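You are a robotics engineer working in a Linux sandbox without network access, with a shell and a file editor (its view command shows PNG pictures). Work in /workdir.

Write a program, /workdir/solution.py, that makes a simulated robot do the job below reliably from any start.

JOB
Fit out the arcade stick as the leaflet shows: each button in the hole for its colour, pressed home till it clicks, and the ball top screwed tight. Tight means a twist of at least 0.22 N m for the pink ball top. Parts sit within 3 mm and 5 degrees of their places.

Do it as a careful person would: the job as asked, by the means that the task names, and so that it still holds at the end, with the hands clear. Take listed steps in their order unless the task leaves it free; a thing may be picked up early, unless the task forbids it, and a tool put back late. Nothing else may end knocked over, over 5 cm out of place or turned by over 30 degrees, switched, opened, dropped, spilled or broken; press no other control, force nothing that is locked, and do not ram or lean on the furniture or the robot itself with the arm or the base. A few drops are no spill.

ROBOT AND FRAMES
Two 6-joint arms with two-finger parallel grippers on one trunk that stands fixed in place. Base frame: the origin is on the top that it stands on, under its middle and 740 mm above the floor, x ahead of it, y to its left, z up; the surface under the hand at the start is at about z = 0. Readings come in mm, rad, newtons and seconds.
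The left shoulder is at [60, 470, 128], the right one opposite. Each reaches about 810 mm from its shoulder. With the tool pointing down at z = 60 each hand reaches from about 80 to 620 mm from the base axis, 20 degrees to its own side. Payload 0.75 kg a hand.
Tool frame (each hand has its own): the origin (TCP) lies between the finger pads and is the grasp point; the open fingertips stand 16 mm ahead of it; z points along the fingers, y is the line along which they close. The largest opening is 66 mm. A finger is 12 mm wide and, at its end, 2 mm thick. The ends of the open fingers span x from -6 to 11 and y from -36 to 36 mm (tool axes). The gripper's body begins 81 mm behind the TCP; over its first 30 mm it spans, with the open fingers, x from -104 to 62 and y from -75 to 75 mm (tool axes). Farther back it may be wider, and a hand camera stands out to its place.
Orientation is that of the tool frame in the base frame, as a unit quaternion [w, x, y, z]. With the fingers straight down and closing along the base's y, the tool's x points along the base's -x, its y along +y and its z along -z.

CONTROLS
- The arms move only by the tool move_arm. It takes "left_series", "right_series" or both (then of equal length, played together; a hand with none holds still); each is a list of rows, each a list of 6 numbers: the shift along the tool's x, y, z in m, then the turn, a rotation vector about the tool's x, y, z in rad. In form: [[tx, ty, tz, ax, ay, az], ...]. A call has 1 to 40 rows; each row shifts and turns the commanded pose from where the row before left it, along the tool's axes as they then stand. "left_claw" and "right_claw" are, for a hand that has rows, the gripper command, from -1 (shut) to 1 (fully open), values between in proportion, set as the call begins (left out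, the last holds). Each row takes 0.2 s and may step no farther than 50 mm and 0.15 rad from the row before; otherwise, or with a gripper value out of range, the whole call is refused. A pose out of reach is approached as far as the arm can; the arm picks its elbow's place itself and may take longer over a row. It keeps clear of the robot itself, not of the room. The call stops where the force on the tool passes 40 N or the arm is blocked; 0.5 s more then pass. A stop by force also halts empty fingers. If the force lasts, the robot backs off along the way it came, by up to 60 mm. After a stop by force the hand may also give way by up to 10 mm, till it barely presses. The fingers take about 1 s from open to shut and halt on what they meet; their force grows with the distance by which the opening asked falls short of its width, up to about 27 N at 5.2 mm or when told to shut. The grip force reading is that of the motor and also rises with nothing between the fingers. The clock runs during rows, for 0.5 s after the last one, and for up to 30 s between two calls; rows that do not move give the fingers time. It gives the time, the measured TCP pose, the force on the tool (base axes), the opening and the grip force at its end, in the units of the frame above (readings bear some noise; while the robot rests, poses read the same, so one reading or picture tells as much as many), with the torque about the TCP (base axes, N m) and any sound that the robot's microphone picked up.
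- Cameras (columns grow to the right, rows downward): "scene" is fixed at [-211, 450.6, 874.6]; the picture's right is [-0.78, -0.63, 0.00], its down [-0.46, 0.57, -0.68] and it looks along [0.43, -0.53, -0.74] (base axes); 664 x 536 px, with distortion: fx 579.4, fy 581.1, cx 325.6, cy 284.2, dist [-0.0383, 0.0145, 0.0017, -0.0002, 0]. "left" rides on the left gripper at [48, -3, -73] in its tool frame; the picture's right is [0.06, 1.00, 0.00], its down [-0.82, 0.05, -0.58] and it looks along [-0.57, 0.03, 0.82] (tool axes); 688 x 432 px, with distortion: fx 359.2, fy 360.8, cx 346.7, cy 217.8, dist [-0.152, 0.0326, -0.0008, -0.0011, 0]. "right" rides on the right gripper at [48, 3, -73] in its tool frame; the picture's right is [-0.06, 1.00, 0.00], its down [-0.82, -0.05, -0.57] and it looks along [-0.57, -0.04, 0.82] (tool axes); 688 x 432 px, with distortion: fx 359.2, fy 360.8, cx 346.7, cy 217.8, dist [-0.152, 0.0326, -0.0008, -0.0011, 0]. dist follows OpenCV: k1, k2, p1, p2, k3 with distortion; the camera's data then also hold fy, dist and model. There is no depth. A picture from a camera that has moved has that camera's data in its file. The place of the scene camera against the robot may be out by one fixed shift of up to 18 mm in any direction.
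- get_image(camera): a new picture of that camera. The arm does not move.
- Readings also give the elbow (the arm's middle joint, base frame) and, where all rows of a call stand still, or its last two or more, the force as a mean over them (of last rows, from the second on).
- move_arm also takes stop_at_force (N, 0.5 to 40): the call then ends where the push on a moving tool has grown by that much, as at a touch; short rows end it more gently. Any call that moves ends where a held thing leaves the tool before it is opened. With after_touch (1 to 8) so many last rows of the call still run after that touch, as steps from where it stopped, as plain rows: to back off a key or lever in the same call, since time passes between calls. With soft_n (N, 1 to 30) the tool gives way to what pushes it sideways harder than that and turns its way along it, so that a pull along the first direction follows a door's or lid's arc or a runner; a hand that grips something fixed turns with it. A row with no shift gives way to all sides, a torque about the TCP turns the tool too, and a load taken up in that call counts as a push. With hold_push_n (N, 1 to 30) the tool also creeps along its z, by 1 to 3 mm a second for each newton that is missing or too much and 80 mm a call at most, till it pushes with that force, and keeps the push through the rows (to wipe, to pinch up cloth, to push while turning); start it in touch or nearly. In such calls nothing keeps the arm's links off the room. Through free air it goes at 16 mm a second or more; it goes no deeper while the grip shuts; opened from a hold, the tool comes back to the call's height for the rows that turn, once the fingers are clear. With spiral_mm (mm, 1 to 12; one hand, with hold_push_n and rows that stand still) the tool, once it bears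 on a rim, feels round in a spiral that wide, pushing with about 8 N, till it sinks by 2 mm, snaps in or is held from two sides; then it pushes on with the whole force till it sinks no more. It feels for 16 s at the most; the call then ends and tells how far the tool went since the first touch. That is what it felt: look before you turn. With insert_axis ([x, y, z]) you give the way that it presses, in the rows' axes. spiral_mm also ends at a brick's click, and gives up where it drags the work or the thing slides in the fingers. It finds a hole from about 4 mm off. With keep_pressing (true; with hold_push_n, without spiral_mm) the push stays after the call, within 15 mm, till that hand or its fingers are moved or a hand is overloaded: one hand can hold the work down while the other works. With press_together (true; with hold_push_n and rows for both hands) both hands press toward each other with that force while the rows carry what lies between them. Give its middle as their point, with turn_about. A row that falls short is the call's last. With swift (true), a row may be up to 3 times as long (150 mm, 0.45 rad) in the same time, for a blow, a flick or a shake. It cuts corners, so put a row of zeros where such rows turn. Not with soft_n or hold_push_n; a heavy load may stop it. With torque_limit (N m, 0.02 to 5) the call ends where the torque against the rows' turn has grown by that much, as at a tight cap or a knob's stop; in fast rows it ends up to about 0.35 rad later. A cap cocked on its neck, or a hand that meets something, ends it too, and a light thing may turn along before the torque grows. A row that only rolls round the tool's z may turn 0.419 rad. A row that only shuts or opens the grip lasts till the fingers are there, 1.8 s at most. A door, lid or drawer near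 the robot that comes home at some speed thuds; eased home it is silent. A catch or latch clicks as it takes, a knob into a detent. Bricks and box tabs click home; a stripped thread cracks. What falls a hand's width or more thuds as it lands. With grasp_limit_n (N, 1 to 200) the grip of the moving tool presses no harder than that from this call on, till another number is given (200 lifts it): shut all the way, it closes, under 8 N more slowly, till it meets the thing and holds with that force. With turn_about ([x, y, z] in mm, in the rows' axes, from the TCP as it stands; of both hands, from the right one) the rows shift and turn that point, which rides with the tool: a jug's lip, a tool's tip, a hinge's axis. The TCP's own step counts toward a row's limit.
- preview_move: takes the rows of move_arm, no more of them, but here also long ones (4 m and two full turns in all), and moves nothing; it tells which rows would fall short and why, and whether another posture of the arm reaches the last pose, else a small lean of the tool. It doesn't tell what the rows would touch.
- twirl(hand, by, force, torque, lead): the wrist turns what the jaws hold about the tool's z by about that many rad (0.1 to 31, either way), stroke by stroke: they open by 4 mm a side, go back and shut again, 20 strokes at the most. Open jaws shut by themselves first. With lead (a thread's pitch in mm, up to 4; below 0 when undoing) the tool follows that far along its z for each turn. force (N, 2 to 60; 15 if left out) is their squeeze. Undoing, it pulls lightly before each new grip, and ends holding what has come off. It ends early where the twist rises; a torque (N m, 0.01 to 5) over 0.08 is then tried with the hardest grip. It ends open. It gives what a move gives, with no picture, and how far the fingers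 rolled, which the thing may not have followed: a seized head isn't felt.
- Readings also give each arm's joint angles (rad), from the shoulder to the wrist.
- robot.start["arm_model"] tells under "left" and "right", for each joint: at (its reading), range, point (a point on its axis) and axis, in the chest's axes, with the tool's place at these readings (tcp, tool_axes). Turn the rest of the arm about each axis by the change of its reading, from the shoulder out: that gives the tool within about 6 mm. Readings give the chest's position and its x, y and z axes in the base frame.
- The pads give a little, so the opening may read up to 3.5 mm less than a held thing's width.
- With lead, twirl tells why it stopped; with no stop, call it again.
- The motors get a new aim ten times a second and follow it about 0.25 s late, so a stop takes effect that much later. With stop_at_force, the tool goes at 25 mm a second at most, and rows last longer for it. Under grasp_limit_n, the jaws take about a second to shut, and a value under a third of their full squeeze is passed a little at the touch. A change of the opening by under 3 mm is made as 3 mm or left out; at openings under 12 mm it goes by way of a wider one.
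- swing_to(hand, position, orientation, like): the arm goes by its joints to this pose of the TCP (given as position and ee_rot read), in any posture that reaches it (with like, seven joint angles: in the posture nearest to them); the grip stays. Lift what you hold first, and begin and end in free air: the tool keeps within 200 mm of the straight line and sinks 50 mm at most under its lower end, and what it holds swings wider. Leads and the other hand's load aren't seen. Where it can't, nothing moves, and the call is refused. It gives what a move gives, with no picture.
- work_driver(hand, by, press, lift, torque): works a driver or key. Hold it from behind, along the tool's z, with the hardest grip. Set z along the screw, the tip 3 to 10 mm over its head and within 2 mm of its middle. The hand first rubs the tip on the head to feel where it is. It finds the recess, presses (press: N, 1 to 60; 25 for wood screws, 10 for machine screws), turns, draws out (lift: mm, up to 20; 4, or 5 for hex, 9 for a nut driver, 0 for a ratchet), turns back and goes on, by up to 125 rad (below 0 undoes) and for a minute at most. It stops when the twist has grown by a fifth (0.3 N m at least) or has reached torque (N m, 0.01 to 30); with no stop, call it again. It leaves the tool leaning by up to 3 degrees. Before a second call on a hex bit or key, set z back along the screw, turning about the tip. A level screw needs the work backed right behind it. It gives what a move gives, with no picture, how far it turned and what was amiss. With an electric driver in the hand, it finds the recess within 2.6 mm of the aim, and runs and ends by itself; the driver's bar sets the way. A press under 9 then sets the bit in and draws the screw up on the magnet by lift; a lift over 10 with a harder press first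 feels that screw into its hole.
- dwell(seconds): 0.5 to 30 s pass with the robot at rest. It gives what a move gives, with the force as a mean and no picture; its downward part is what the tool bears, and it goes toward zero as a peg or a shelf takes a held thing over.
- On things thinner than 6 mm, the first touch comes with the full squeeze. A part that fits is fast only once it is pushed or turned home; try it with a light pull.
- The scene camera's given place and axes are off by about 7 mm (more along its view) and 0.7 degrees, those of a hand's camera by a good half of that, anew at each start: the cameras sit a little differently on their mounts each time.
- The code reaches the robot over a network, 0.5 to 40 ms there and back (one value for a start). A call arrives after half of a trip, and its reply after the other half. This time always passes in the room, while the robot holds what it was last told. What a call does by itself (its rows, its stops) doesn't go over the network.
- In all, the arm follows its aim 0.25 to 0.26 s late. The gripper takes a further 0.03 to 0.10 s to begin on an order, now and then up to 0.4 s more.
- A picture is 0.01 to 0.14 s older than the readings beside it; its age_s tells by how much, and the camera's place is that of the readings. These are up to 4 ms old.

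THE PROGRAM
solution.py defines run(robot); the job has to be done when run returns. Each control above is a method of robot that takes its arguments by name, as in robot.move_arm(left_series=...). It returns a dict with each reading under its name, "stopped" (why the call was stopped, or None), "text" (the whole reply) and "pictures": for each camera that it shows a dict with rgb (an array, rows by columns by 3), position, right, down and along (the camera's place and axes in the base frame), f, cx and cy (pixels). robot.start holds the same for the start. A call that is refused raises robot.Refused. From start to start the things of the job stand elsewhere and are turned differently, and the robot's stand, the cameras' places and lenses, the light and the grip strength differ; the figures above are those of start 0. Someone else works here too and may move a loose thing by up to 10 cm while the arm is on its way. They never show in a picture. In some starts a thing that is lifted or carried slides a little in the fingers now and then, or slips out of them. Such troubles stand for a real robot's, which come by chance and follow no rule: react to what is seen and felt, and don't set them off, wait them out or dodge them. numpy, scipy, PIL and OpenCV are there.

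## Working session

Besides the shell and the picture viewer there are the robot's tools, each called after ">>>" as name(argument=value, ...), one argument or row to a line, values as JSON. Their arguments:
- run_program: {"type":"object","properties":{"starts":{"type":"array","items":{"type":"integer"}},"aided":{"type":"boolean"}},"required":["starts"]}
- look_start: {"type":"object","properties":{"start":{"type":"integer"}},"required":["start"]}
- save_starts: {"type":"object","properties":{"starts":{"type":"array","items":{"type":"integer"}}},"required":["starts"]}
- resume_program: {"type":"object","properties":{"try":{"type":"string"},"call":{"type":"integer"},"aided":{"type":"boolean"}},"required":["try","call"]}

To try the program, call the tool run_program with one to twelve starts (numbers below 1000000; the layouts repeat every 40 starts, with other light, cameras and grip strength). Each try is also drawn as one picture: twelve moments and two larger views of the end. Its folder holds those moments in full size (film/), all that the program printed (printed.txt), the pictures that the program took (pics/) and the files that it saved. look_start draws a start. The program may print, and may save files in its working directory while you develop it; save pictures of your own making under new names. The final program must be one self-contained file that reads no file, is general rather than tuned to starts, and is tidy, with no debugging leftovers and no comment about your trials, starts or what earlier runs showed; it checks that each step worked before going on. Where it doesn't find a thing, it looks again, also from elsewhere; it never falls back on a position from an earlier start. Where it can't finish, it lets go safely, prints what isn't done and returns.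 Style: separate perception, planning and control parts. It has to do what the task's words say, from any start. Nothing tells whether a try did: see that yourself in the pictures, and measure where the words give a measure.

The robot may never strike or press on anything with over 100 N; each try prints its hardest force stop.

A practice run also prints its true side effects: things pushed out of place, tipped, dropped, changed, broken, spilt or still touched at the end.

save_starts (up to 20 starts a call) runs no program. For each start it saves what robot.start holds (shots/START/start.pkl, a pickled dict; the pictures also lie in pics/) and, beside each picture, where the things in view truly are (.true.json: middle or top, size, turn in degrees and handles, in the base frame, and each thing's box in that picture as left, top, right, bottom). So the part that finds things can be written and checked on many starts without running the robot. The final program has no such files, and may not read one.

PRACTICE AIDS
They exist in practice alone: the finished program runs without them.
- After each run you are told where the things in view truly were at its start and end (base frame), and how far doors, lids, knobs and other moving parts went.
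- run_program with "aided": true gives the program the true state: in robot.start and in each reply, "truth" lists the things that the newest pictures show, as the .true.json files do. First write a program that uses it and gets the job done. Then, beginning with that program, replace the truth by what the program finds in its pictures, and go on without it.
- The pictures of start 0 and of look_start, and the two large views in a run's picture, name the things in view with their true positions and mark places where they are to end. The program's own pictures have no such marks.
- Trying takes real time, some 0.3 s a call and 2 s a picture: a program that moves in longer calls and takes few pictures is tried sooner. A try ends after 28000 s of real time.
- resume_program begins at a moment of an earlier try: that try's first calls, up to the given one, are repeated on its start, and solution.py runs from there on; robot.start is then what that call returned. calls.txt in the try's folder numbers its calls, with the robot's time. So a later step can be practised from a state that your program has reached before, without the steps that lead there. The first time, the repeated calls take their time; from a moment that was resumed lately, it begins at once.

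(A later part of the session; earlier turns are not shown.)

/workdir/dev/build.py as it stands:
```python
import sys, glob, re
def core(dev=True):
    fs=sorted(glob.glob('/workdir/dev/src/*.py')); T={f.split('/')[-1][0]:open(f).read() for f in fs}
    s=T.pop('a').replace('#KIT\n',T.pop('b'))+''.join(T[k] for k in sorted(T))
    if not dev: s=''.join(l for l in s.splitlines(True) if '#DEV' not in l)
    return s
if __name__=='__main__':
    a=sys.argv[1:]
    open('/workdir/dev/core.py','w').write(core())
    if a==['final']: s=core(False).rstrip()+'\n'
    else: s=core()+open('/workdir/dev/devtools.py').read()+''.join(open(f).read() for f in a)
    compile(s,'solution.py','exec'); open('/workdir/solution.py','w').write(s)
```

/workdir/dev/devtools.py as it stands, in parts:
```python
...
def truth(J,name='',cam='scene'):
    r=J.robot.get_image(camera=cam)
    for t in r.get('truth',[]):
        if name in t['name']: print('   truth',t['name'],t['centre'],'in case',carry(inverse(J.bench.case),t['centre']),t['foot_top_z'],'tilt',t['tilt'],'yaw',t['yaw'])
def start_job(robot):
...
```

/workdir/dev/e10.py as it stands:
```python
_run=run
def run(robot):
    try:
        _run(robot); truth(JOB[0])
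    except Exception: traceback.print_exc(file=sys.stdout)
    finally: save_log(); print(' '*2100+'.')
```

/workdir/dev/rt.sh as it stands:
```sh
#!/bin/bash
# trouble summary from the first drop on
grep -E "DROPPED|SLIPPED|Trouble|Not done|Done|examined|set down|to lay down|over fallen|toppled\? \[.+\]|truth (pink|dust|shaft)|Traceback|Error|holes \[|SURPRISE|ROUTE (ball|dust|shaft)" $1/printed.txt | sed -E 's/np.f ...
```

```bash
cd /workdir; for s in 6 10 14 17 21 25; do echo "#### $s"; dev/rt.sh runs/039_start$s 110 | grep -vE "to lay down|over fallen|holes|ROUTE|SLIPPED|Trouble: dropped|truth (dust|shaft).*tilt 0|set down small" | sed -E 's/ in case \[[^]]*\]//; s/(q1.00.*) 5[0-9]\.[0-9]{5,}.*/\1/' | uniq | head -34; done
```

```text
#### 6
[252 464s] === DROPPED shaft sleeve
 truth shaft sleeve [255.0, 17.0, 60.0] tilt 90
[258 472s] toppled? [shaft sleeve [244.6 20.5 55.8] q0.78 FALLEN? 87 axis [ 0.88 -0.48 0.04]]
[264 496s] examined shaft sleeve [245.7 20.1 57.6] q0.88 FALLEN 90 axis [ 0.87 -0.49 -0.02]
 truth shaft sleeve [255.0, 17.0, 60.0] tilt 90
[274 528s] set down shaft sleeve [200.2 -25.6 55.6] q1.00
Trouble: the case is not where it was
[320 618s] set down dust washer [207.4 -24.9 58.1] q1.00
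[353 685s] === DROPPED ball top
 truth pink ball top [289.0, 164.0, 20.0] tilt 107
 truth pink ball top [288.0, 164.0, 20.0] tilt 108
[367 711s] set down ball top [226.8 -20. 54.5] q1.00
Trouble: the ball top does not go in
[407 783s] set down ball top [227.8 -19.8 54.6] q1.00 FALLEN? 0 axis [-0. -0. 1.]
[415 804s] examined ball top [241.8 -23.7 75.8] q0.99 FALLEN 108 axis [-0.93 0.19 -0.32]
 truth pink ball top [225.0, -20.0, 70.0] tilt 108
[425 830s] set down ball top [330. -55.1 58.9] q1.00 FALLEN 28 axis [ 0.32 -0.35 0.88]
[436 853s] set down ball top [227.9 -20.8 55.1] q1.00
Done: all buttons have clicked home and the ball top is tight.
 truth pink ball top [208.0, -95.0, 95.0] tilt 0
#### 10
[30 71s] === DROPPED small white button
[38 98s] toppled? [small white button [393. -16.4 10.9] q0.78 FALLEN? 83 axis [-0.05 0.99 0.11]]
Trouble: the small white button is not where it was
[66 175s] examined small white button [393.6 -18.5 12.7] q0.75 FALLEN 83 axis [-0.05 0.99 0.11]
[85 245s] examined small white button [ 270.4 -224.7 66.2] q0.80 FALLEN 84 axis [-0.75 -0.66 0.1 ]
[103 297s] examined small white button [ 271. -227.4 55.6] q0.77
Trouble: the fingers missed the blue button
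[390 811s] set down dust washer [ 344.3 -128.6 58.8] q1.00
[418 864s] SURPRISE [ 0.01 0.01 -0. -0.03 0. 0.03] 2.2200584045655227
[423 874s] === DROPPED ball top
 truth pink ball top [350.0, 239.0, 21.0] tilt 70
[439 908s] set down ball top [ 345.5 -128.3 55.3] q1.00
Trouble: the ball top does not go in
[481 987s] set down ball top [ 274.3 -236.5 54.8] q1.00 FALLEN? 0 axis [-0. -0.01 1. ]
[489 1006s] examined ball top [ 271.7 -240. 87.1] q0.99 FALLEN? 180 axis [-0. -0. -1.]
 truth pink ball top [275.0, -235.0, 71.0] tilt 70
[498 1029s] set down ball top [ 212.3 -145.3 74.6] q1.00 FALLEN? 100 axis [ 0.71 0.68 -0.19]
[506 1048s] examined ball top [ 213.8 -145.6 74.7] q0.99 FALLEN? 101 axis [ 0.73 0.65 -0.2 ]
 truth pink ball top [226.0, -131.0, 72.0] tilt 11
[516 1069s] set down ball top [ 222.6 -128.4 57.3] q1.00 FALLEN? 21 axis [-0. -0.36 0.93]
[524 1090s] examined ball top [ 220.1 -150.5 72.8] q0.96 FALLEN 92 axis [ 0.08 1. -0.04]
 truth pink ball top [222.0, -129.0, 71.0] tilt 90
[535 1125s] set down ball top [ 276.2 -235.6 55. ] q1.00
Done: all buttons have clicked home and the ball top is tight.
 truth pink ball top [336.0, -197.0, 95.0] tilt 0
#### 14
[29 70s] === DROPPED small white button
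[282 533s] set down shaft sleeve [307. -24. 53.6] q1.00
[317 604s] set down dust washer [ 191.8 -143.1 57.7] q1.00
[348 666s] === DROPPED ball top
 truth pink ball top [328.0, 266.0, 22.0] tilt 38
[364 700s] set down ball top [ 191.8 -142.6 55.3] q1.00
Trouble: the ball top does not go in
[400 770s] set down ball top [ 191.8 -213.3 55.1] q1.00 FALLEN? 0 axis [-0.01 -0. 1. ]
[408 790s] examined ball top [ 192.6 -214.5 87.1] q0.98 FALLEN? 179 axis [-0. -0. -1.]
 truth pink ball top [190.0, -215.0, 72.0] tilt 56
[418 815s] set down ball top [235. -72.7 74.8] q1.00 FALLEN? 99 axis [ 0.69 0.7 -0.17]
[426 834s] examined ball top [233. -71.9 74.5] q0.97 FALLEN? 99 axis [ 0.71 0.68 -0.17]
 truth pink ball top [241.0, -63.0, 72.0] tilt 36
[436 857s] set down ball top [238.4 -67.8 61. ] q1.00 FALLEN? 43 axis [0.49 0.48 0.73]
[444 876s] examined ball top [260.9 -54.8 73.9] q0.98 FALLEN 97 axis [-0.93 -0.33 -0.12]
 truth pink ball top [241.0, -63.0, 71.0] tilt 96
[454 900s] set down ball top [252.4 -59. 56.4] q1.00 FALLEN 17 axis [-0.29 -0.1 0.95]
[464 918s] set down ball top [ 191.5 -213.4 54.1] q1.00
Done: all buttons have clicked home and the ball top is tight.
 truth pink ball top [258.0, -190.0, 95.0] tilt 0
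Traceback (most recent call last):
KeyError: 'foot_top_z'
#### 17
[285 523s] === DROPPED shaft sleeve
 truth shaft sleeve [246.0, 74.0, 10.0] tilt 90
[291 531s] toppled? [shaft sleeve [233.3 77. 10. ] q0.88 FALLEN? 94 axis [ 0.84 -0.53 -0.07]]
[297 555s] examined shaft sleeve [254. 62.8 8.2] q0.90 FALLEN 77 axis [-0.81 0.54 0.22]
 truth shaft sleeve [246.0, 74.0, 10.0] tilt 90
[307 582s] set down shaft sleeve [181.6 -55.1 56.6] q1.00 FALLEN 30 axis [0.49 0.11 0.86]
[316 607s] examined shaft sleeve [210.9 -46.9 59.9] q0.75 FALLEN 84 axis [-0.96 -0.25 0.1 ]
 truth shaft sleeve [202.0, -47.0, 60.0] tilt 90
[326 644s] set down shaft sleeve [188.3 -71.9 53.4] q1.00
[374 736s] === DROPPED ball top
 truth pink ball top [205.0, 9.0, 16.0] tilt 125
Trouble: the ball top is not where it was
Trouble: the ball top does not go in
[464 914s] set down ball top [ 309.2 -101.7 53.3] q1.00 FALLEN? 0 axis [0. 0. 1.]
[472 933s] examined ball top [ 321.7 -101.2 80.4] q0.99 FALLEN 126 axis [-0.8 -0.09 -0.6 ]
 truth pink ball top [313.0, -99.0, 70.0] tilt 125
[483 960s] set down ball top [ 251.6 -186.9 61.1] q1.00 FALLEN 47 axis [-0.41 -0.61 0.68]
[488 970s] SURPRISE [-0. 0. -0.03 -0.01 0.04] 4.870158504132798
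[494 982s] set down ball top [ 309.4 -103.4 54.9] q1.00
Done: all buttons have clicked home and the ball top is tight.
 truth pink ball top [243.0, -67.0, 95.0] tilt 0
#### 21
[293 549s] === DROPPED shaft sleeve
 truth shaft sleeve [279.0, 77.0, 6.0] tilt 90
Trouble: the shaft sleeve is not where it was
[347 663s] toppled? [shaft sleeve [277.6 88. 4.1] q0.93 FALLEN? 89 axis [ 0.18 -0.98 0. ]]
[353 711s] examined shaft sleeve [276.2 85.8 7.7] q0.84 FALLEN 91 axis [ 0.18 -0.98 -0.03]
 truth shaft sleeve [279.0, 77.0, 6.0] tilt 90
[363 742s] set down shaft sleeve [360.8 14.4 57.7] q1.00 FALLEN 30 axis [-0.37 -0.34 0.86]
[372 768s] examined shaft sleeve [341.3 -6. 53.3] q0.77 FALLEN 87 axis [0.67 0.74 0.04]
 truth shaft sleeve [350.0, 9.0, 60.0] tilt 90
[382 802s] set down shaft sleeve [353.1 10.3 51.9] q1.00
[433 906s] === DROPPED ball top
 truth pink ball top [382.0, 279.0, 20.0] tilt 108
[447 933s] set down ball top [345.8 7.4 54.7] q1.00
Trouble: the ball top has rolled over
[459 969s] examined ball top [333.1 -1.8 76.2] q0.97 FALLEN 110 axis [ 0.78 0.53 -0.34]
 truth pink ball top [347.0, 12.0, 70.0] tilt 108
[469 994s] set down ball top [237.6 -68.1 57.6] q1.00 FALLEN 30 axis [ 0.49 -0.14 0.86]
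[480 1022s] set down ball top [ 352.3 -114.1 54.5] q1.00
Done: all buttons have clicked home and the ball top is tight.
 truth shaft sleeve [374.0, -41.0, 66.0] tilt 180
 truth pink ball top [374.0, -41.0, 95.0] tilt 0
#### 25
[122 246s] === DROPPED red button
[304 576s] set down shaft sleeve [341.8 -0.8 54.2] q1.00
[355 677s] === DROPPED ball top
 truth pink ball top [313.0, 198.0, 20.0] tilt 143
Trouble: the ball top has rolled over
[369 710s] examined ball top [318.4 193.1 37.1] q0.99 FALLEN 145 axis [-0.47 0.32 -0.82]
 truth pink ball top [313.0, 198.0, 20.0] tilt 143
[378 732s] set down ball top [257.6 -64. 67.4] q1.00 FALLEN 73 axis [-0.81 -0.52 0.28]
[389 757s] set down ball top [ 343.1 -131.3 54.7] q1.00
Done: all buttons have clicked home and the ball top is tight.
 truth pink ball top [374.0, -66.0, 95.0] tilt 0
```

```bash
cd /workdir; cp -r dev/src dev/src_039; sed -i "s/t\['foot_top_z'\],'tilt',t\['tilt'\],'yaw',t\['yaw'\]/t.get('foot_top_z'),'tilt',t.get('tilt'),'yaw',t.get('yaw')/" dev/devtools.py; python3 dev/build.py dev/e10.py; cat dev/sm.py
```

```text
"""summary of runs: python3 dev/sm.py 021"""
import re,sys,glob,numpy as np
for d in sorted(glob.glob('/workdir/runs/%s*'%sys.argv[1])):
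    L=open(d+'/printed.txt').read().split('\n'); print('==',d.split('/')[-1])
    r=''
    for l in L:
        show=False
        if 'ROUTE' in l: r=l.split('ROUTE')[1].strip()[:30]
        if 'hover' in l:
            m=np.array(l.split('moved')[1].strip(' []').split(),float); show=np.linalg.norm(m[:2])>14
        if 'carried' in l:
            f=np.array(l.split('[')[2].split(']')[0].split(),float); t=np.array(l.split('[')[3].split(']')[0].split(),float)
            lean=float(re.findall(r'(?:left|right) ([\d.]+)',r+' left 0')[0]); 
            z={'red':31.5,'yel':31.5,'gre':31.5,'blu':31.5,'sma':31.5,'sha':27,'dus':14,'bal':22.5}[r[:3]]
            show=abs(f[2]-z)>3 or abs(t[0]+lean)>3 or float(l.split(' q ')[1][:4])<0.8
        if 'fitted' in l:
            show='None' in l or float(l.split(' q ')[1][:4])<0.75
            if not show and 'ball' not in l: show=abs(float(l.split('[')[2].split(']')[0].split(',')[2]))>3
        if 'sunk' in l: show=float(l.split('[')[2].split(']')[0].split()[2])>-3
        if ' press ' in l and ' press 12 ' not in l: show=True
        if re.search(r'Trouble|Not done|Done|FAILED|SURPRISE|SLIPPED|tighten|Error|Traceback|\] case ',l): show=True
        if '<<' in l and 'heard: snap' not in l and 'torque grew' not in l: show=True
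        if 'truth' in l and 'tilt 0 ' not in l: show=True
        if '] case ' in l and int(l[1:].split()[0])<20: show=False
        if 'tighten' in l: l=re.sub(r'\[0\..*(\S+ +\S+ +\S+ *\] \[)',r'..\1',l)
        if l.startswith('Done'): l='Done'
        if show: print(re.sub(r'np.float64|array| +(?= )','',l)[:150], '<'+r[:24]+'>' if l.startswith('[') else '')
```

>>> run_program(
  starts=[171,172,173,174,175,176,177,178,179,180,181,182],
)

```text
start 171: the program ran to its end; ended at 738 s after 411 calls; force stops 0; side effects: none; picture: runs/040_start171/film.png
truly, at the start (base frame, mm): arcade stick case middle [278.0, -47.0, 44.0], turned 2.0 degrees; shaft sleeve middle [311.0, 184.0, 17.0], turned -97.0 degrees; dust washer middle [321.0, 258.0, 17.0], turned -97.0 degrees; red arcade button middle [294.0, -372.0, 18.0], turned -87.0 degrees; yellow arcade button middle [216.0, -301.0, 18.0], turned -87.0 degrees; green arcade button middle [369.0, -368.0, 18.0], turned -87.0 degrees; blue arcade button middle [223.0, -450.0, 18.0], turned -87.0 degrees; yellow arcade button middle [298.0, -447.0, 18.0], turned -87.0 degrees; blue arcade button middle [366.0, -294.0, 18.0], turned -87.0 degrees; red arcade button middle [220.0, -376.0, 18.0], turned -87.0 degrees; green arcade button middle [291.0, -297.0, 18.0], turned -87.0 degrees; small white button middle [221.0, 271.0, 18.0], turned -97.0 degrees; small orange button middle [212.0, 197.0, 18.0], turned -97.0 degrees; small white button middle [231.0, 346.0, 18.0], turned -97.0 degrees; pink ball top middle [330.0, 333.0, 20.0], turned -97.0 degrees; purple t-shirt middle [592.0, 438.0, 44.0], its own corners (two of the hem, then the upper outer ends) [[498.0, 430.0, 3.0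], [602.0, 456.0, 2.0], [511.0, 309.0, 12.0], [523.0, 497.0, 1.0]], the middle of its top edge [702.0, 406.0, 5.0], 12% lying open
truly, at the end (base frame, mm): arcade stick case middle [275.0, -43.0, 44.0], turned 0.0 degrees; shaft sleeve middle [190.0, -51.0, 66.0], turned -145.0 degrees; dust washer middle [191.0, -52.0, 55.0], turned -145.0 degrees; red arcade button middle [337.0, -73.0, 48.0], turned -56.0 degrees; yellow arcade button middle [263.0, -87.0, 48.0], turned -78.0 degrees; green arcade button middle [337.0, -33.0, 48.0], turned -47.0 degrees; blue arcade button middle [300.0, -74.0, 48.0], turned -36.0 degrees; yellow arcade button middle [300.0, -34.0, 48.0], turned -35.0 degrees; blue arcade button middle [374.0, -40.0, 48.0], turned -70.0 degrees; red arcade button middle [263.0, -47.0, 48.0], turned -60.0 degrees; green arcade button middle [374.0, -80.0, 48.0], turned -74.0 degrees; small white button middle [374.0, 24.0, 48.0], turned -105.0 degrees; small orange button middle [337.0, 24.0, 48.0], turned -94.0 degrees; small white button middle [300.0, 23.0, 48.0], turned -125.0 degrees; pink ball top middle [190.0, -51.0, 95.0], turned 156.0 degrees; white button tray middle [310.0, -376.0, 6.0], turned -87.0 degrees
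asured one
[388 712s] stroke to -0.73 33.0 -0.19
[390 713s] centred [-0.16  0.45  0.02] lean 0.0
[392 715s] fitted ball top q 0.98 colour 1.00 (array([ 0.05,  0.31, -0.42]), np.float64(0.0))
[396 722s] centred [ 0.29 -0.65  4.46] lean 0.0
[405 729s] tighten [0.05 0.21 0.25 0.25 0.26 0.29 0.3  0.41 0.39] [-0.64  0.01 -0.02] 33.0 30.1
Done: all buttons have clicked home and the ball top is tight.
                                                                                                                                                                                                                                                                                                                                                                                                                                                                                                                                                                                                                                                                                                                                                                                                                                                                                                                                                                                                                                                                                                                                                                                                                                                                                                                                                                                                                                                                                                                                                                                                                                                                                                                                                                                                                                                                                                                                                                                                                                                                                  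                                                                                                  .

start 172: the program ran to its end; ended at 719 s after 403 calls; force stops 0; side effects: none; picture: runs/040_start172/film.png
truly, at the start (base frame, mm): arcade stick case middle [271.0, -62.0, 44.0], turned -7.0 degrees; shaft sleeve middle [340.0, 165.0, 17.0], turned -85.0 degrees; dust washer middle [333.0, 240.0, 17.0], turned -85.0 degrees; red arcade button middle [294.0, -371.0, 18.0], turned -89.0 degrees; yellow arcade button middle [219.0, -296.0, 18.0], turned -89.0 degrees; green arcade button middle [369.0, -370.0, 18.0], turned -89.0 degrees; blue arcade button middle [220.0, -446.0, 18.0], turned -89.0 degrees; yellow arcade button middle [295.0, -446.0, 18.0], turned -89.0 degrees; blue arcade button middle [369.0, -295.0, 18.0], turned -89.0 degrees; red arcade button middle [219.0, -371.0, 18.0], turned -89.0 degrees; green arcade button middle [294.0, -296.0, 18.0], turned -89.0 degrees; small white button middle [233.0, 231.0, 18.0], turned -85.0 degrees; small orange button middle [240.0, 157.0, 18.0], turned -85.0 degrees; small white button middle [227.0, 306.0, 18.0], turned -85.0 degrees; pink ball top middle [326.0, 315.0, 20.0], turned -85.0 degrees; purple t-shirt middle [592.0, 438.0, 44.0], its own corners (two of the hem, then the upper outer ends) [[498.0, 430.0, 3.0], [602.0, 456.0, 2.0], [511.0, 309.0, 12.0], [523.0, 497.0, 1.0]], the middle of its top edge [702.0, 406.0, 5.0], 12% lying open
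truly, at the end (base frame, mm): arcade stick case middle [269.0, -63.0, 44.0], turned -6.0 degrees; shaft sleeve middle [183.0, -64.0, 66.0], turned -110.0 degrees; dust washer middle [184.0, -64.0, 55.0], turned -120.0 degrees; red arcade button middle [327.0, -100.0, 48.0], turned -58.0 degrees; yellow arcade button middle [252.0, -106.0, 48.0], turned -76.0 degrees; green arcade button middle [363.0, -111.0, 48.0], turned -56.0 degrees; blue arcade button middle [367.0, -71.0, 48.0], turned -48.0 degrees; yellow arcade button middle [294.0, -57.0, 48.0], turned -23.0 degrees; blue arcade button middle [291.0, -97.0, 48.0], turned -62.0 degrees; red arcade button middle [256.0, -66.0, 48.0], turned -59.0 degrees; green arcade button middle [331.0, -60.0, 48.0], turned -67.0 degrees; small white button middle [300.0, 0.0, 48.0], turned -96.0 degrees; small orange button middle [337.0, -4.0, 48.0], turned -61.0 degrees; small white button middle [374.0, -7.0, 48.0], turned -92.0 degrees; pink ball top middle [183.0, -63.0, 95.0], turned -176.0 degrees; white button tray middle [310.0, -375.0, 6.0], turned -89.0 degrees
ured one
[380 691s] stroke to -0.73 33.1 -0.18
[384 697s] centred [0.23 1.01 0.61] lean 0.0
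[386 698s] fitted ball top q 1.00 colour 1.00 (array([-0.1 ,  0.23,  0.08]), np.float64(0.0))
[387 700s] centred [-0.18  1.73  0.7 ] lean 0.0
[397 707s] tighten [0.05 0.24 0.27 0.27 0.33 0.33 0.35 0.32 0.39 0.41] [-0.44 -0.17  0.08] 33.1 32.8
Done: all buttons have clicked home and the ball top is tight.
                                                                                                                                                                                                                                                                                                                                                                                                                                                                                                                                                                                                                                                                                                                                                                                                                                                                                                                                                                                                                                                                                                                                                                                                                                                                                                                                                                                                                                                                                                                                                                                                                                                                                                                                                                                                                                                                                                                                                                                                                                                                                                                                                                              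      .

start 173: the program ran to its end; ended at 754 s after 412 calls; force stops 0; side effects: none; picture: runs/040_start173/film.png
truly, at the start (base frame, mm): arcade stick case middle [251.0, -55.0, 44.0], turned 161.0 degrees; dust washer middle [342.0, 233.0, 17.0], turned -89.0 degrees; red arcade button middle [300.0, -355.0, 18.0], turned -90.0 degrees; yellow arcade button middle [225.0, -280.0, 18.0], turned -90.0 degrees; green arcade button middle [375.0, -355.0, 18.0], turned -90.0 degrees; blue arcade button middle [225.0, -430.0, 18.0], turned -90.0 degrees; yellow arcade button middle [300.0, -430.0, 18.0], turned -90.0 degrees; blue arcade button middle [375.0, -280.0, 18.0], turned -90.0 degrees; red arcade button middle [225.0, -355.0, 18.0], turned -90.0 degrees; green arcade button middle [300.0, -280.0, 18.0], turned -90.0 degrees; small orange button middle [244.0, 156.0, 18.0], turned -89.0 degrees; small white button middle [241.0, 306.0, 18.0], turned -89.0 degrees; pink ball top middle [341.0, 308.0, 20.0], turned -89.0 degrees; white button tray middle [315.0, -360.0, 6.0], turned -90.0 degrees; purple t-shirt middle [592.0, 438.0, 44.0], its own corners (two of the hem, then the upper outer ends) [[498.0, 430.0, 3.0], [602.0, 456.0, 2.0], [511.0, 309.0, 12.0], [523.0, 497.0, 1.0]], the middle of its top edge [702.0, 406.0, 5.0], 12% lying open; teal lever tray middle [302.0, 232.0, 11.0], turned -89.0 degrees
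truly, at the end (base frame, mm): arcade stick case middle [252.0, -59.0, 44.0], turned 159.0 degrees; shaft sleeve middle [335.0, -82.0, 66.0], turned -118.0 degrees; dust washer middle [335.0, -82.0, 55.0], turned -116.0 degrees; red arcade button middle [205.0, -9.0, 48.0], turned -46.0 degrees; yellow arcade button middle [226.0, -59.0, 48.0], turned -73.0 degrees; green arcade button middle [191.0, -46.0, 48.0], turned -37.0 degrees; blue arcade button middle [240.0, -22.0, 48.0], turned -32.0 degrees; yellow arcade button middle [279.0, -23.0, 48.0], turned -38.0 degrees; blue arcade button middle [159.0, -26.0, 48.0], turned -49.0 degrees; red arcade button middle [265.0, -60.0, 48.0], turned -61.0 degrees; green arcade button middle [173.0, 11.0, 48.0], turned -50.0 degrees; small white button middle [136.0, -86.0, 48.0], turned -123.0 degrees; small orange button middle [171.0, -99.0, 48.0], turned -114.0 degrees; small white button middle [206.0, -112.0, 48.0], turned -127.0 degrees; pink ball top middle [335.0, -82.0, 95.0], turned -168.0 degrees; white button tray middle [315.0, -360.0, 6.0], turned -90.0 degrees
 now the measured one
[393 731s] stroke to -0.94 33.1 -0.16
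[395 733s] centred [-0.28 -0.03 -0.5 ] lean 0.0
[397 735s] fitted ball top q 0.89 colour 1.00 (array([0.11, 0.1 , 0.31]), np.float64(0.0))
[398 736s] centred [0.11 1.   1.16] lean 0.0
[406 743s] tighten [0.05 0.18 0.2  0.28 0.29 0.28 0.34 0.38] [ 0.2  -0.49 -0.09] 33.1 31.0
Done: all buttons have clicked home and the ball top is tight.
                                                                                                                                                                                                                                                                                                                                                                                                                                                                                                                                                                                                                                                                                                                                                                                                                                                                                                                                                                                                                                                                                                                                                                                                                                                                                                                                                                                                                                                                                                                                                                                                                                                                                                                                                                                                                                                                                                                                                                                                                                                                                                                                              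                                      .

start 174: the program ran to its end; ended at 785 s after 419 calls; force stops 0; side effects: none; picture: runs/040_start174/film.png
truly, at the start (base frame, mm): arcade stick case middle [239.0, -107.0, 44.0], turned 98.0 degrees; shaft sleeve middle [336.0, 134.0, 17.0], turned -88.0 degrees; dust washer middle [334.0, 209.0, 17.0], turned -88.0 degrees; red arcade button middle [300.0, -405.0, 18.0], turned -90.0 degrees; yellow arcade button middle [225.0, -330.0, 18.0], turned -90.0 degrees; green arcade button middle [375.0, -405.0, 18.0], turned -90.0 degrees; blue arcade button middle [225.0, -480.0, 18.0], turned -90.0 degrees; yellow arcade button middle [300.0, -480.0, 18.0], turned -90.0 degrees; blue arcade button middle [375.0, -330.0, 18.0], turned -90.0 degrees; red arcade button middle [225.0, -405.0, 18.0], turned -90.0 degrees; green arcade button middle [300.0, -330.0, 18.0], turned -90.0 degrees; small white button middle [234.0, 206.0, 18.0], turned -88.0 degrees; small orange button middle [236.0, 131.0, 18.0], turned -88.0 degrees; small white button middle [232.0, 281.0, 18.0], turned -88.0 degrees; pink ball top middle [332.0, 284.0, 20.0], turned -88.0 degrees; white button tray middle [315.0, -410.0, 6.0], turned -90.0 degrees
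truly, at the end (base frame, mm): arcade stick case middle [238.0, -108.0, 44.0], turned 97.0 degrees; shaft sleeve middle [256.0, -192.0, 66.0], turned -93.0 degrees; dust washer middle [256.0, -192.0, 55.0], turned -139.0 degrees; red arcade button middle [243.0, -120.0, 48.0], turned -42.0 degrees; yellow arcade button middle [226.0, -85.0, 48.0], turned -60.0 degrees; green arcade button middle [221.0, -48.0, 48.0], turned -33.0 degrees; blue arcade button middle [224.0, -10.0, 48.0], turned -15.0 degrees; yellow arcade button middle [283.0, -115.0, 48.0], turned -29.0 degrees; blue arcade button middle [266.0, -80.0, 48.0], turned -51.0 degrees; red arcade button middle [261.0, -43.0, 48.0], turned -46.0 degrees; green arcade button middle [264.0, -6.0, 48.0], turned -56.0 degrees; small white button middle [169.0, -92.0, 48.0], turned -114.0 degrees; small orange button middle [165.0, -55.0, 48.0], turned -106.0 degrees; small white button middle [160.0, -18.0, 48.0], turned -118.0 degrees; pink ball top middle [256.0, -192.0, 95.0], turned 163.0 degrees; white button tray middle [315.0, -410.0, 6.0], turned -90.0 degrees
ow the measured one
[399 762s] stroke to -0.78 32.8 -0.18
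[401 763s] centred [0.56 0.18 1.28] lean 0.0
[403 765s] fitted ball top q 0.98 colour 1.00 (array([-0.11,  0.13, -0.5 ]), np.float64(0.0))
[404 766s] centred [0.47 0.68 1.88] lean 0.0
[413 773s] tighten [0.05 0.2  0.19 0.22 0.2  0.29 0.28 0.34 0.38] [0.04 0.04 0.05] 33.0 32.2
Done: all buttons have clicked home and the ball top is tight.
                                                                                                                                                                                                                                                                                                                                                                                                                                                                                                                                                                                                                                                                                                                                                                                                                                                                                                                                                                                                                                                                                                                                                                                                                                                                                                                                                                                                                                                                                                                                                                                                                                                                                                                                                                                                                                                                                                                                                                                                                                                                                                                                            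                                        .

start 175: the program ran to its end; ended at 756 s after 431 calls; force stops 0; side effects: none; picture: runs/040_start175/film.png
truly, at the start (base frame, mm): arcade stick case middle [279.0, -71.0, 44.0], turned -90.0 degrees; shaft sleeve middle [339.0, 181.0, 17.0], turned -90.0 degrees; dust washer middle [339.0, 256.0, 17.0], turned -90.0 degrees; red arcade button middle [278.0, -379.0, 18.0], turned 103.0 degrees; yellow arcade button middle [225.0, -280.0, 18.0], turned -90.0 degrees; green arcade button middle [375.0, -355.0, 18.0], turned -90.0 degrees; blue arcade button middle [225.0, -430.0, 18.0], turned -90.0 degrees; yellow arcade button middle [300.0, -430.0, 18.0], turned -90.0 degrees; blue arcade button middle [375.0, -280.0, 18.0], turned -90.0 degrees; red arcade button middle [225.0, -355.0, 18.0], turned -90.0 degrees; green arcade button middle [300.0, -280.0, 18.0], turned -90.0 degrees; small white button middle [239.0, 256.0, 18.0], turned -90.0 degrees; small orange button middle [239.0, 181.0, 18.0], turned -90.0 degrees; small white button middle [239.0, 331.0, 18.0], turned -90.0 degrees; pink ball top middle [339.0, 331.0, 20.0], turned -90.0 degrees; white button tray middle [315.0, -360.0, 6.0], turned -90.0 degrees
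truly, at the end (base frame, mm): arcade stick case middle [279.0, -71.0, 44.0], turned -89.0 degrees; shaft sleeve middle [270.0, 14.0, 66.0], turned -80.0 degrees; dust washer middle [270.0, 13.0, 55.0], turned -119.0 degrees; red arcade button middle [249.0, -133.0, 48.0], turned 140.0 degrees; yellow arcade button middle [235.0, -59.0, 48.0], turned -73.0 degrees; green arcade button middle [289.0, -133.0, 48.0], turned -55.0 degrees; blue arcade button middle [248.0, -96.0, 48.0], turned -39.0 degrees; yellow arcade button middle [288.0, -96.0, 48.0], turned -12.0 degrees; blue arcade button middle [282.0, -170.0, 48.0], turned -69.0 degrees; red arcade button middle [275.0, -59.0, 48.0], turned -49.0 degrees; green arcade button middle [242.0, -170.0, 48.0], turned -66.0 degrees; small white button middle [346.0, -169.0, 48.0], turned -114.0 degrees; small orange button middle [346.0, -132.0, 48.0], turned -100.0 degrees; small white button middle [345.0, -95.0, 48.0], turned -123.0 degrees; pink ball top middle [270.0, 14.0, 95.0], turned 177.0 degrees; white button tray middle [315.0, -360.0, 6.0], turned -90.0 degrees
 measured one
[409 732s] stroke to -0.74 33.0 -0.17
[411 733s] centred [ 1.11 -0.32  1.55] lean 0.0
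[413 735s] fitted ball top q 0.98 colour 1.00 (array([-0.19,  0.15,  0.24]), np.float64(0.0))
[416 740s] centred [0.35 0.33 0.87] lean 0.0
[425 747s] tighten [0.05 0.2  0.24 0.28 0.33 0.3  0.32 0.4  0.43] [ 0.02 -0.2   0.16] 33.0 33.0
Done: all buttons have clicked home and the ball top is tight.
                                                                                                                                                                                                                                                                                                                                                                                                                                                                                                                                                                                                                                                                                                                                                                                                                                                                                                                                                                                                                                                                                                                                                                                                                                                                                                                                                                                                                                                                                                                                                                                                                                                                                                                                                                                                                                                                                                                                                                                                                                                                                                                                                                                    .
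
start 176: the program ran to its end; ended at 732 s after 413 calls; force stops 0; side effects: none; picture: runs/040_start176/film.png
truly, at the start (base frame, mm): arcade stick case middle [271.0, -62.0, 44.0], turned -93.0 degrees; shaft sleeve middle [334.0, 184.0, 17.0], turned -84.0 degrees; dust washer middle [326.0, 258.0, 17.0], turned -84.0 degrees; red arcade button middle [300.0, -380.0, 18.0], turned -90.0 degrees; yellow arcade button middle [225.0, -305.0, 18.0], turned -90.0 degrees; green arcade button middle [375.0, -381.0, 18.0], turned -90.0 degrees; blue arcade button middle [225.0, -455.0, 18.0], turned -90.0 degrees; yellow arcade button middle [300.0, -455.0, 18.0], turned -90.0 degrees; blue arcade button middle [375.0, -306.0, 18.0], turned -90.0 degrees; red arcade button middle [225.0, -380.0, 18.0], turned -90.0 degrees; green arcade button middle [300.0, -305.0, 18.0], turned -90.0 degrees; small white button middle [226.0, 248.0, 18.0], turned -84.0 degrees; small orange button middle [234.0, 174.0, 18.0], turned -84.0 degrees; small white button middle [219.0, 323.0, 18.0], turned -84.0 degrees; pink ball top middle [318.0, 333.0, 20.0], turned -84.0 degrees; white button tray middle [315.0, -385.0, 6.0], turned -90.0 degrees
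truly, at the end (base frame, mm): arcade stick case middle [271.0, -62.0, 44.0], turned -93.0 degrees; shaft sleeve middle [267.0, 23.0, 66.0], turned -112.0 degrees; dust washer middle [267.0, 23.0, 55.0], turned -112.0 degrees; red arcade button middle [267.0, -50.0, 48.0], turned -45.0 degrees; yellow arcade button middle [279.0, -88.0, 48.0], turned -74.0 degrees; green arcade button middle [228.0, -159.0, 48.0], turned -41.0 degrees; blue arcade button middle [239.0, -86.0, 48.0], turned -31.0 degrees; yellow arcade button middle [227.0, -48.0, 48.0], turned -27.0 degrees; blue arcade button middle [268.0, -161.0, 48.0], turned -63.0 degrees; red arcade button middle [237.0, -123.0, 48.0], turned -58.0 degrees; green arcade button middle [277.0, -125.0, 48.0], turned -66.0 degrees; small white button middle [332.0, -164.0, 48.0], turned -105.0 degrees; small orange button middle [334.0, -128.0, 48.0], turned -96.0 degrees; small white button middle [335.0, -91.0, 48.0], turned -104.0 degrees; pink ball top middle [267.0, 23.0, 95.0], turned -177.0 degrees; white button tray middle [315.0, -385.0, 6.0], turned -90.0 degrees
he measured one
[391 706s] stroke to -0.74 32.9 -0.15
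[393 708s] centred [ 0.1  -0.15  1.35] lean 0.0
[395 709s] fitted ball top q 0.91 colour 1.00 (array([-0.16,  0.33,  0.28]), np.float64(0.0))
[399 716s] centred [-0.28 -0.01  0.05] lean 0.0
[407 722s] tighten [0.05 0.21 0.28 0.33 0.34 0.33 0.36 0.34] [ 0.03  0.08 -0.17] 33.2 27.1
Done: all buttons have clicked home and the ball top is tight.
                                                                                                                                                                                                                                                                                                                                                                                                                                                                                                                                                                                                                                                                                                                                                                                                                                                                                                                                                                                                                                                                                                                                                                                                                                                                                                                                                                                                                                                                                                                                                                                                                                                                                                                                                                                                                                                                                                                                                                                                                                                                                                                                        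                                            .

start 177: the program ran to its end; ended at 776 s after 428 calls; force stops 0; side effects: none; picture: runs/040_start177/film.png
truly, at the start (base frame, mm): arcade stick case middle [259.0, -149.0, 44.0], turned -89.0 degrees; shaft sleeve middle [325.0, 78.0, 17.0], turned -94.0 degrees; dust washer middle [330.0, 153.0, 17.0], turned -94.0 degrees; red arcade button middle [300.0, -455.0, 18.0], turned -90.0 degrees; yellow arcade button middle [225.0, -380.0, 18.0], turned -90.0 degrees; green arcade button middle [375.0, -455.0, 18.0], turned -90.0 degrees; blue arcade button middle [225.0, -530.0, 18.0], turned -90.0 degrees; yellow arcade button middle [300.0, -530.0, 18.0], turned -90.0 degrees; blue arcade button middle [375.0, -380.0, 18.0], turned -90.0 degrees; red arcade button middle [225.0, -455.0, 18.0], turned -90.0 degrees; green arcade button middle [300.0, -380.0, 18.0], turned -90.0 degrees; small white button middle [230.0, 160.0, 18.0], turned -94.0 degrees; small orange button middle [225.0, 86.0, 18.0], turned -94.0 degrees; small white button middle [236.0, 235.0, 18.0], turned -94.0 degrees; pink ball top middle [336.0, 228.0, 20.0], turned -94.0 degrees; white button tray middle [315.0, -460.0, 6.0], turned -90.0 degrees
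truly, at the end (base frame, mm): arcade stick case middle [258.0, -150.0, 44.0], turned -88.0 degrees; shaft sleeve middle [247.0, -65.0, 66.0], turned -116.0 degrees; dust washer middle [248.0, -65.0, 55.0], turned -115.0 degrees; red arcade button middle [254.0, -138.0, 48.0], turned -32.0 degrees; yellow arcade button middle [268.0, -174.0, 48.0], turned -67.0 degrees; green arcade button middle [223.0, -250.0, 48.0], turned -38.0 degrees; blue arcade button middle [263.0, -249.0, 48.0], turned -18.0 degrees; yellow arcade button middle [214.0, -139.0, 48.0], turned -12.0 degrees; blue arcade button middle [228.0, -176.0, 48.0], turned -41.0 degrees; red arcade button middle [229.0, -213.0, 48.0], turned -39.0 degrees; green arcade button middle [269.0, -211.0, 48.0], turned -56.0 degrees; small white button middle [325.0, -173.0, 48.0], turned -135.0 degrees; small orange button middle [326.0, -210.0, 48.0], turned -121.0 degrees; small white button middle [327.0, -247.0, 48.0], turned -150.0 degrees; pink ball top middle [248.0, -65.0, 95.0], turned -174.0 degrees; white button tray middle [315.0, -460.0, 6.0], turned -90.0 degrees
se is now the measured one
[410 756s] stroke to -0.98 32.9 -0.19
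[412 757s] centred [-0.56 -0.1  -1.24] lean 0.0
[414 758s] fitted ball top q 0.98 colour 1.00 (array([ 0.2,  0.3, -0.2]), np.float64(0.0))
[415 760s] centred [0.25 1.01 1.78] lean 0.0
[422 765s] tighten [0.05 0.25 0.26 0.23 0.31 0.36 0.39] [ 0.1  -0.24  0.01] 33.1 33.3
Done: all buttons have clicked home and the ball top is tight.
                                                                                                                                                                                                                                                                                                                                                                                                                                                                                                                                                                                                                                                                                                                                                                                                                                                                                                                                                                                                                                                                                                                                                                                                                                                                                                                                                                                                                                                                                                                                                                                                                                                                                                                                                                                                                                                                                                                                                                                                                                                                                                                                                   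                                 .

start 178: the program ran to its end; ended at 800 s after 452 calls; force stops 0; side effects: none; picture: runs/040_start178/film.png
truly, at the start (base frame, mm): arcade stick case middle [283.0, -58.0, 44.0], turned -93.0 degrees; shaft sleeve middle [350.0, 170.0, 17.0], turned -92.0 degrees; dust washer middle [352.0, 245.0, 17.0], turned -92.0 degrees; red arcade button middle [311.0, -379.0, 18.0], turned 100.0 degrees; yellow arcade button middle [225.0, -280.0, 18.0], turned -90.0 degrees; green arcade button middle [375.0, -355.0, 18.0], turned -90.0 degrees; blue arcade button middle [225.0, -430.0, 18.0], turned -90.0 degrees; yellow arcade button middle [300.0, -430.0, 18.0], turned -90.0 degrees; blue arcade button middle [375.0, -280.0, 18.0], turned -90.0 degrees; red arcade button middle [225.0, -355.0, 18.0], turned -90.0 degrees; green arcade button middle [300.0, -280.0, 18.0], turned -90.0 degrees; small white button middle [252.0, 248.0, 18.0], turned -92.0 degrees; small orange button middle [250.0, 173.0, 18.0], turned -92.0 degrees; small white button middle [254.0, 323.0, 18.0], turned -92.0 degrees; pink ball top middle [354.0, 320.0, 20.0], turned -92.0 degrees; white button tray middle [315.0, -360.0, 6.0], turned -90.0 degrees
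truly, at the end (base frame, mm): arcade stick case middle [283.0, -57.0, 44.0], turned -93.0 degrees; shaft sleeve middle [279.0, 28.0, 66.0], turned -123.0 degrees; dust washer middle [279.0, 28.0, 55.0], turned -122.0 degrees; red arcade button middle [279.0, -45.0, 48.0], turned 130.0 degrees; yellow arcade button middle [290.0, -83.0, 48.0], turned -81.0 degrees; green arcade button middle [239.0, -154.0, 48.0], turned -48.0 degrees; blue arcade button middle [279.0, -156.0, 48.0], turned -49.0 degrees; yellow arcade button middle [239.0, -43.0, 48.0], turned -35.0 degrees; blue arcade button middle [250.0, -80.0, 48.0], turned -61.0 degrees; red arcade button middle [248.0, -117.0, 48.0], turned -64.0 degrees; green arcade button middle [288.0, -120.0, 48.0], turned -68.0 degrees; small white button middle [343.0, -160.0, 48.0], turned -113.0 degrees; small orange button middle [345.0, -123.0, 48.0], turned -98.0 degrees; small white button middle [347.0, -86.0, 48.0], turned -71.0 degrees; pink ball top middle [279.0, 28.0, 95.0], turned -159.0 degrees; white button tray middle [315.0, -360.0, 6.0], turned -90.0 degrees
o -1.07 33.2 -0.11
[426 773s] centred [-0.09 -0.94  0.7 ] lean 0.0
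[428 774s] fitted ball top q 0.97 colour 1.00 (array([-0.2 ,  0.14,  0.31]), np.float64(0.0))
[431 780s] centred [-0.08 -0.71  1.97] lean 0.0
[446 791s] tighten [0.05 0.13 0.2  0.1  0.19 0.25 0.25 0.27 0.25 0.3  0.27 0.28 0.17 0.26 0.11] [-2.13 -1.74  0.19] 32.7 24.2
Done: all buttons have clicked home and the ball top is tight.
                                                                                                                                                                                                                                                                                                                                                                                                                                                                                                                                                                                                                                                                                                                                                                                                                                                                                                                                                                                                                                                                                                                                                                                                                                                                                                                                                                                                                                                                                                                                                                                                                                                                                                                                                                                                                                                                                                                                                                                                                                                                                                                                                     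                               .

start 179: the program ran to its end; ended at 771 s after 420 calls; force stops 0; side effects: none; picture: runs/040_start179/film.png
truly, at the start (base frame, mm): arcade stick case middle [289.0, -154.0, 44.0], turned -86.0 degrees; shaft sleeve middle [334.0, 83.0, 17.0], turned -87.0 degrees; dust washer middle [330.0, 158.0, 17.0], turned -87.0 degrees; red arcade button middle [317.0, -438.0, 18.0], turned 48.0 degrees; yellow arcade button middle [225.0, -380.0, 18.0], turned -90.0 degrees; green arcade button middle [375.0, -455.0, 18.0], turned -90.0 degrees; blue arcade button middle [225.0, -530.0, 18.0], turned -90.0 degrees; yellow arcade button middle [300.0, -530.0, 18.0], turned -90.0 degrees; blue arcade button middle [375.0, -380.0, 18.0], turned -90.0 degrees; red arcade button middle [225.0, -455.0, 18.0], turned -90.0 degrees; green arcade button middle [300.0, -380.0, 18.0], turned -90.0 degrees; small white button middle [230.0, 152.0, 18.0], turned -87.0 degrees; small orange button middle [234.0, 77.0, 18.0], turned -87.0 degrees; small white button middle [226.0, 227.0, 18.0], turned -87.0 degrees; pink ball top middle [326.0, 233.0, 20.0], turned -87.0 degrees; white button tray middle [315.0, -460.0, 6.0], turned -90.0 degrees
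truly, at the end (base frame, mm): arcade stick case middle [288.0, -155.0, 44.0], turned -85.0 degrees; shaft sleeve middle [272.0, -71.0, 66.0], turned -100.0 degrees; dust washer middle [271.0, -72.0, 55.0], turned -103.0 degrees; red arcade button middle [282.0, -143.0, 48.0], turned 97.0 degrees; yellow arcade button middle [299.0, -179.0, 48.0], turned -65.0 degrees; green arcade button middle [302.0, -216.0, 48.0], turned -46.0 degrees; blue arcade button middle [298.0, -254.0, 48.0], turned -8.0 degrees; yellow arcade button middle [243.0, -147.0, 48.0], turned -17.0 degrees; blue arcade button middle [259.0, -183.0, 48.0], turned -46.0 degrees; red arcade button middle [262.0, -220.0, 48.0], turned -42.0 degrees; green arcade button middle [258.0, -257.0, 48.0], turned -62.0 degrees; small white button middle [355.0, -174.0, 48.0], turned -122.0 degrees; small orange button middle [359.0, -211.0, 48.0], turned -118.0 degrees; small white button middle [362.0, -248.0, 48.0], turned -137.0 degrees; pink ball top middle [272.0, -71.0, 95.0], turned -179.0 degrees; white button tray middle [315.0, -460.0, 6.0], turned -90.0 degrees
pose is now the measured one
[401 746s] stroke to -0.68 33.3 -0.15
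[403 747s] centred [0.03 0.19 1.07] lean 0.0
[405 749s] fitted ball top q 0.94 colour 1.00 (array([ 0.16,  0.32, -0.17]), np.float64(0.0))
[408 754s] centred [ 0.61  1.05 -0.55] lean 0.0
[414 759s] tighten [0.05 0.21 0.27 0.29 0.35 0.4 ] [-0.12 -0.1   0.07] 33.0 32.7
Done: all buttons have clicked home and the ball top is tight.
                                                                                                                                                                                                                                                                                                                                                                                                                                                                                                                                                                                                                                                                                                                                                                                                                                                                                                                                                                                                                                                                                                                                                                                                                                                                                                                                                                                                                                                                                                                                                                                                                                                                                                                                                                                                                                                                                                                                                                                                                                                                                                                                                     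                               .

start 180: the program ran to its end; ended at 823 s after 444 calls; force stops 0; side effects: none; picture: runs/040_start180/film.png
truly, at the start (base frame, mm): arcade stick case middle [265.0, -133.0, 44.0], turned -172.0 degrees; shaft sleeve middle [328.0, 86.0, 17.0], turned -91.0 degrees; dust washer middle [329.0, 161.0, 17.0], turned -91.0 degrees; red arcade button middle [292.0, -472.0, 18.0], turned -88.0 degrees; yellow arcade button middle [214.0, -399.0, 18.0], turned -88.0 degrees; green arcade button middle [367.0, -469.0, 18.0], turned -88.0 degrees; blue arcade button middle [219.0, -549.0, 18.0], turned -88.0 degrees; yellow arcade button middle [294.0, -547.0, 18.0], turned -88.0 degrees; blue arcade button middle [364.0, -394.0, 18.0], turned -88.0 degrees; red arcade button middle [217.0, -474.0, 18.0], turned -88.0 degrees; green arcade button middle [289.0, -397.0, 18.0], turned -88.0 degrees; small white button middle [229.0, 162.0, 18.0], turned -91.0 degrees; small orange button middle [228.0, 87.0, 18.0], turned -91.0 degrees; small white button middle [230.0, 237.0, 18.0], turned -91.0 degrees; pink ball top middle [330.0, 236.0, 20.0], turned -91.0 degrees; purple t-shirt middle [592.0, 338.0, 44.0], its own corners (two of the hem, then the upper outer ends) [[498.0, 330.0, 3.0], [602.0, 356.0, 2.0], [511.0, 209.0, 12.0], [523.0, 397.0, 1.0]], the middle of its top edge [702.0, 306.0, 5.0], 12% lying open
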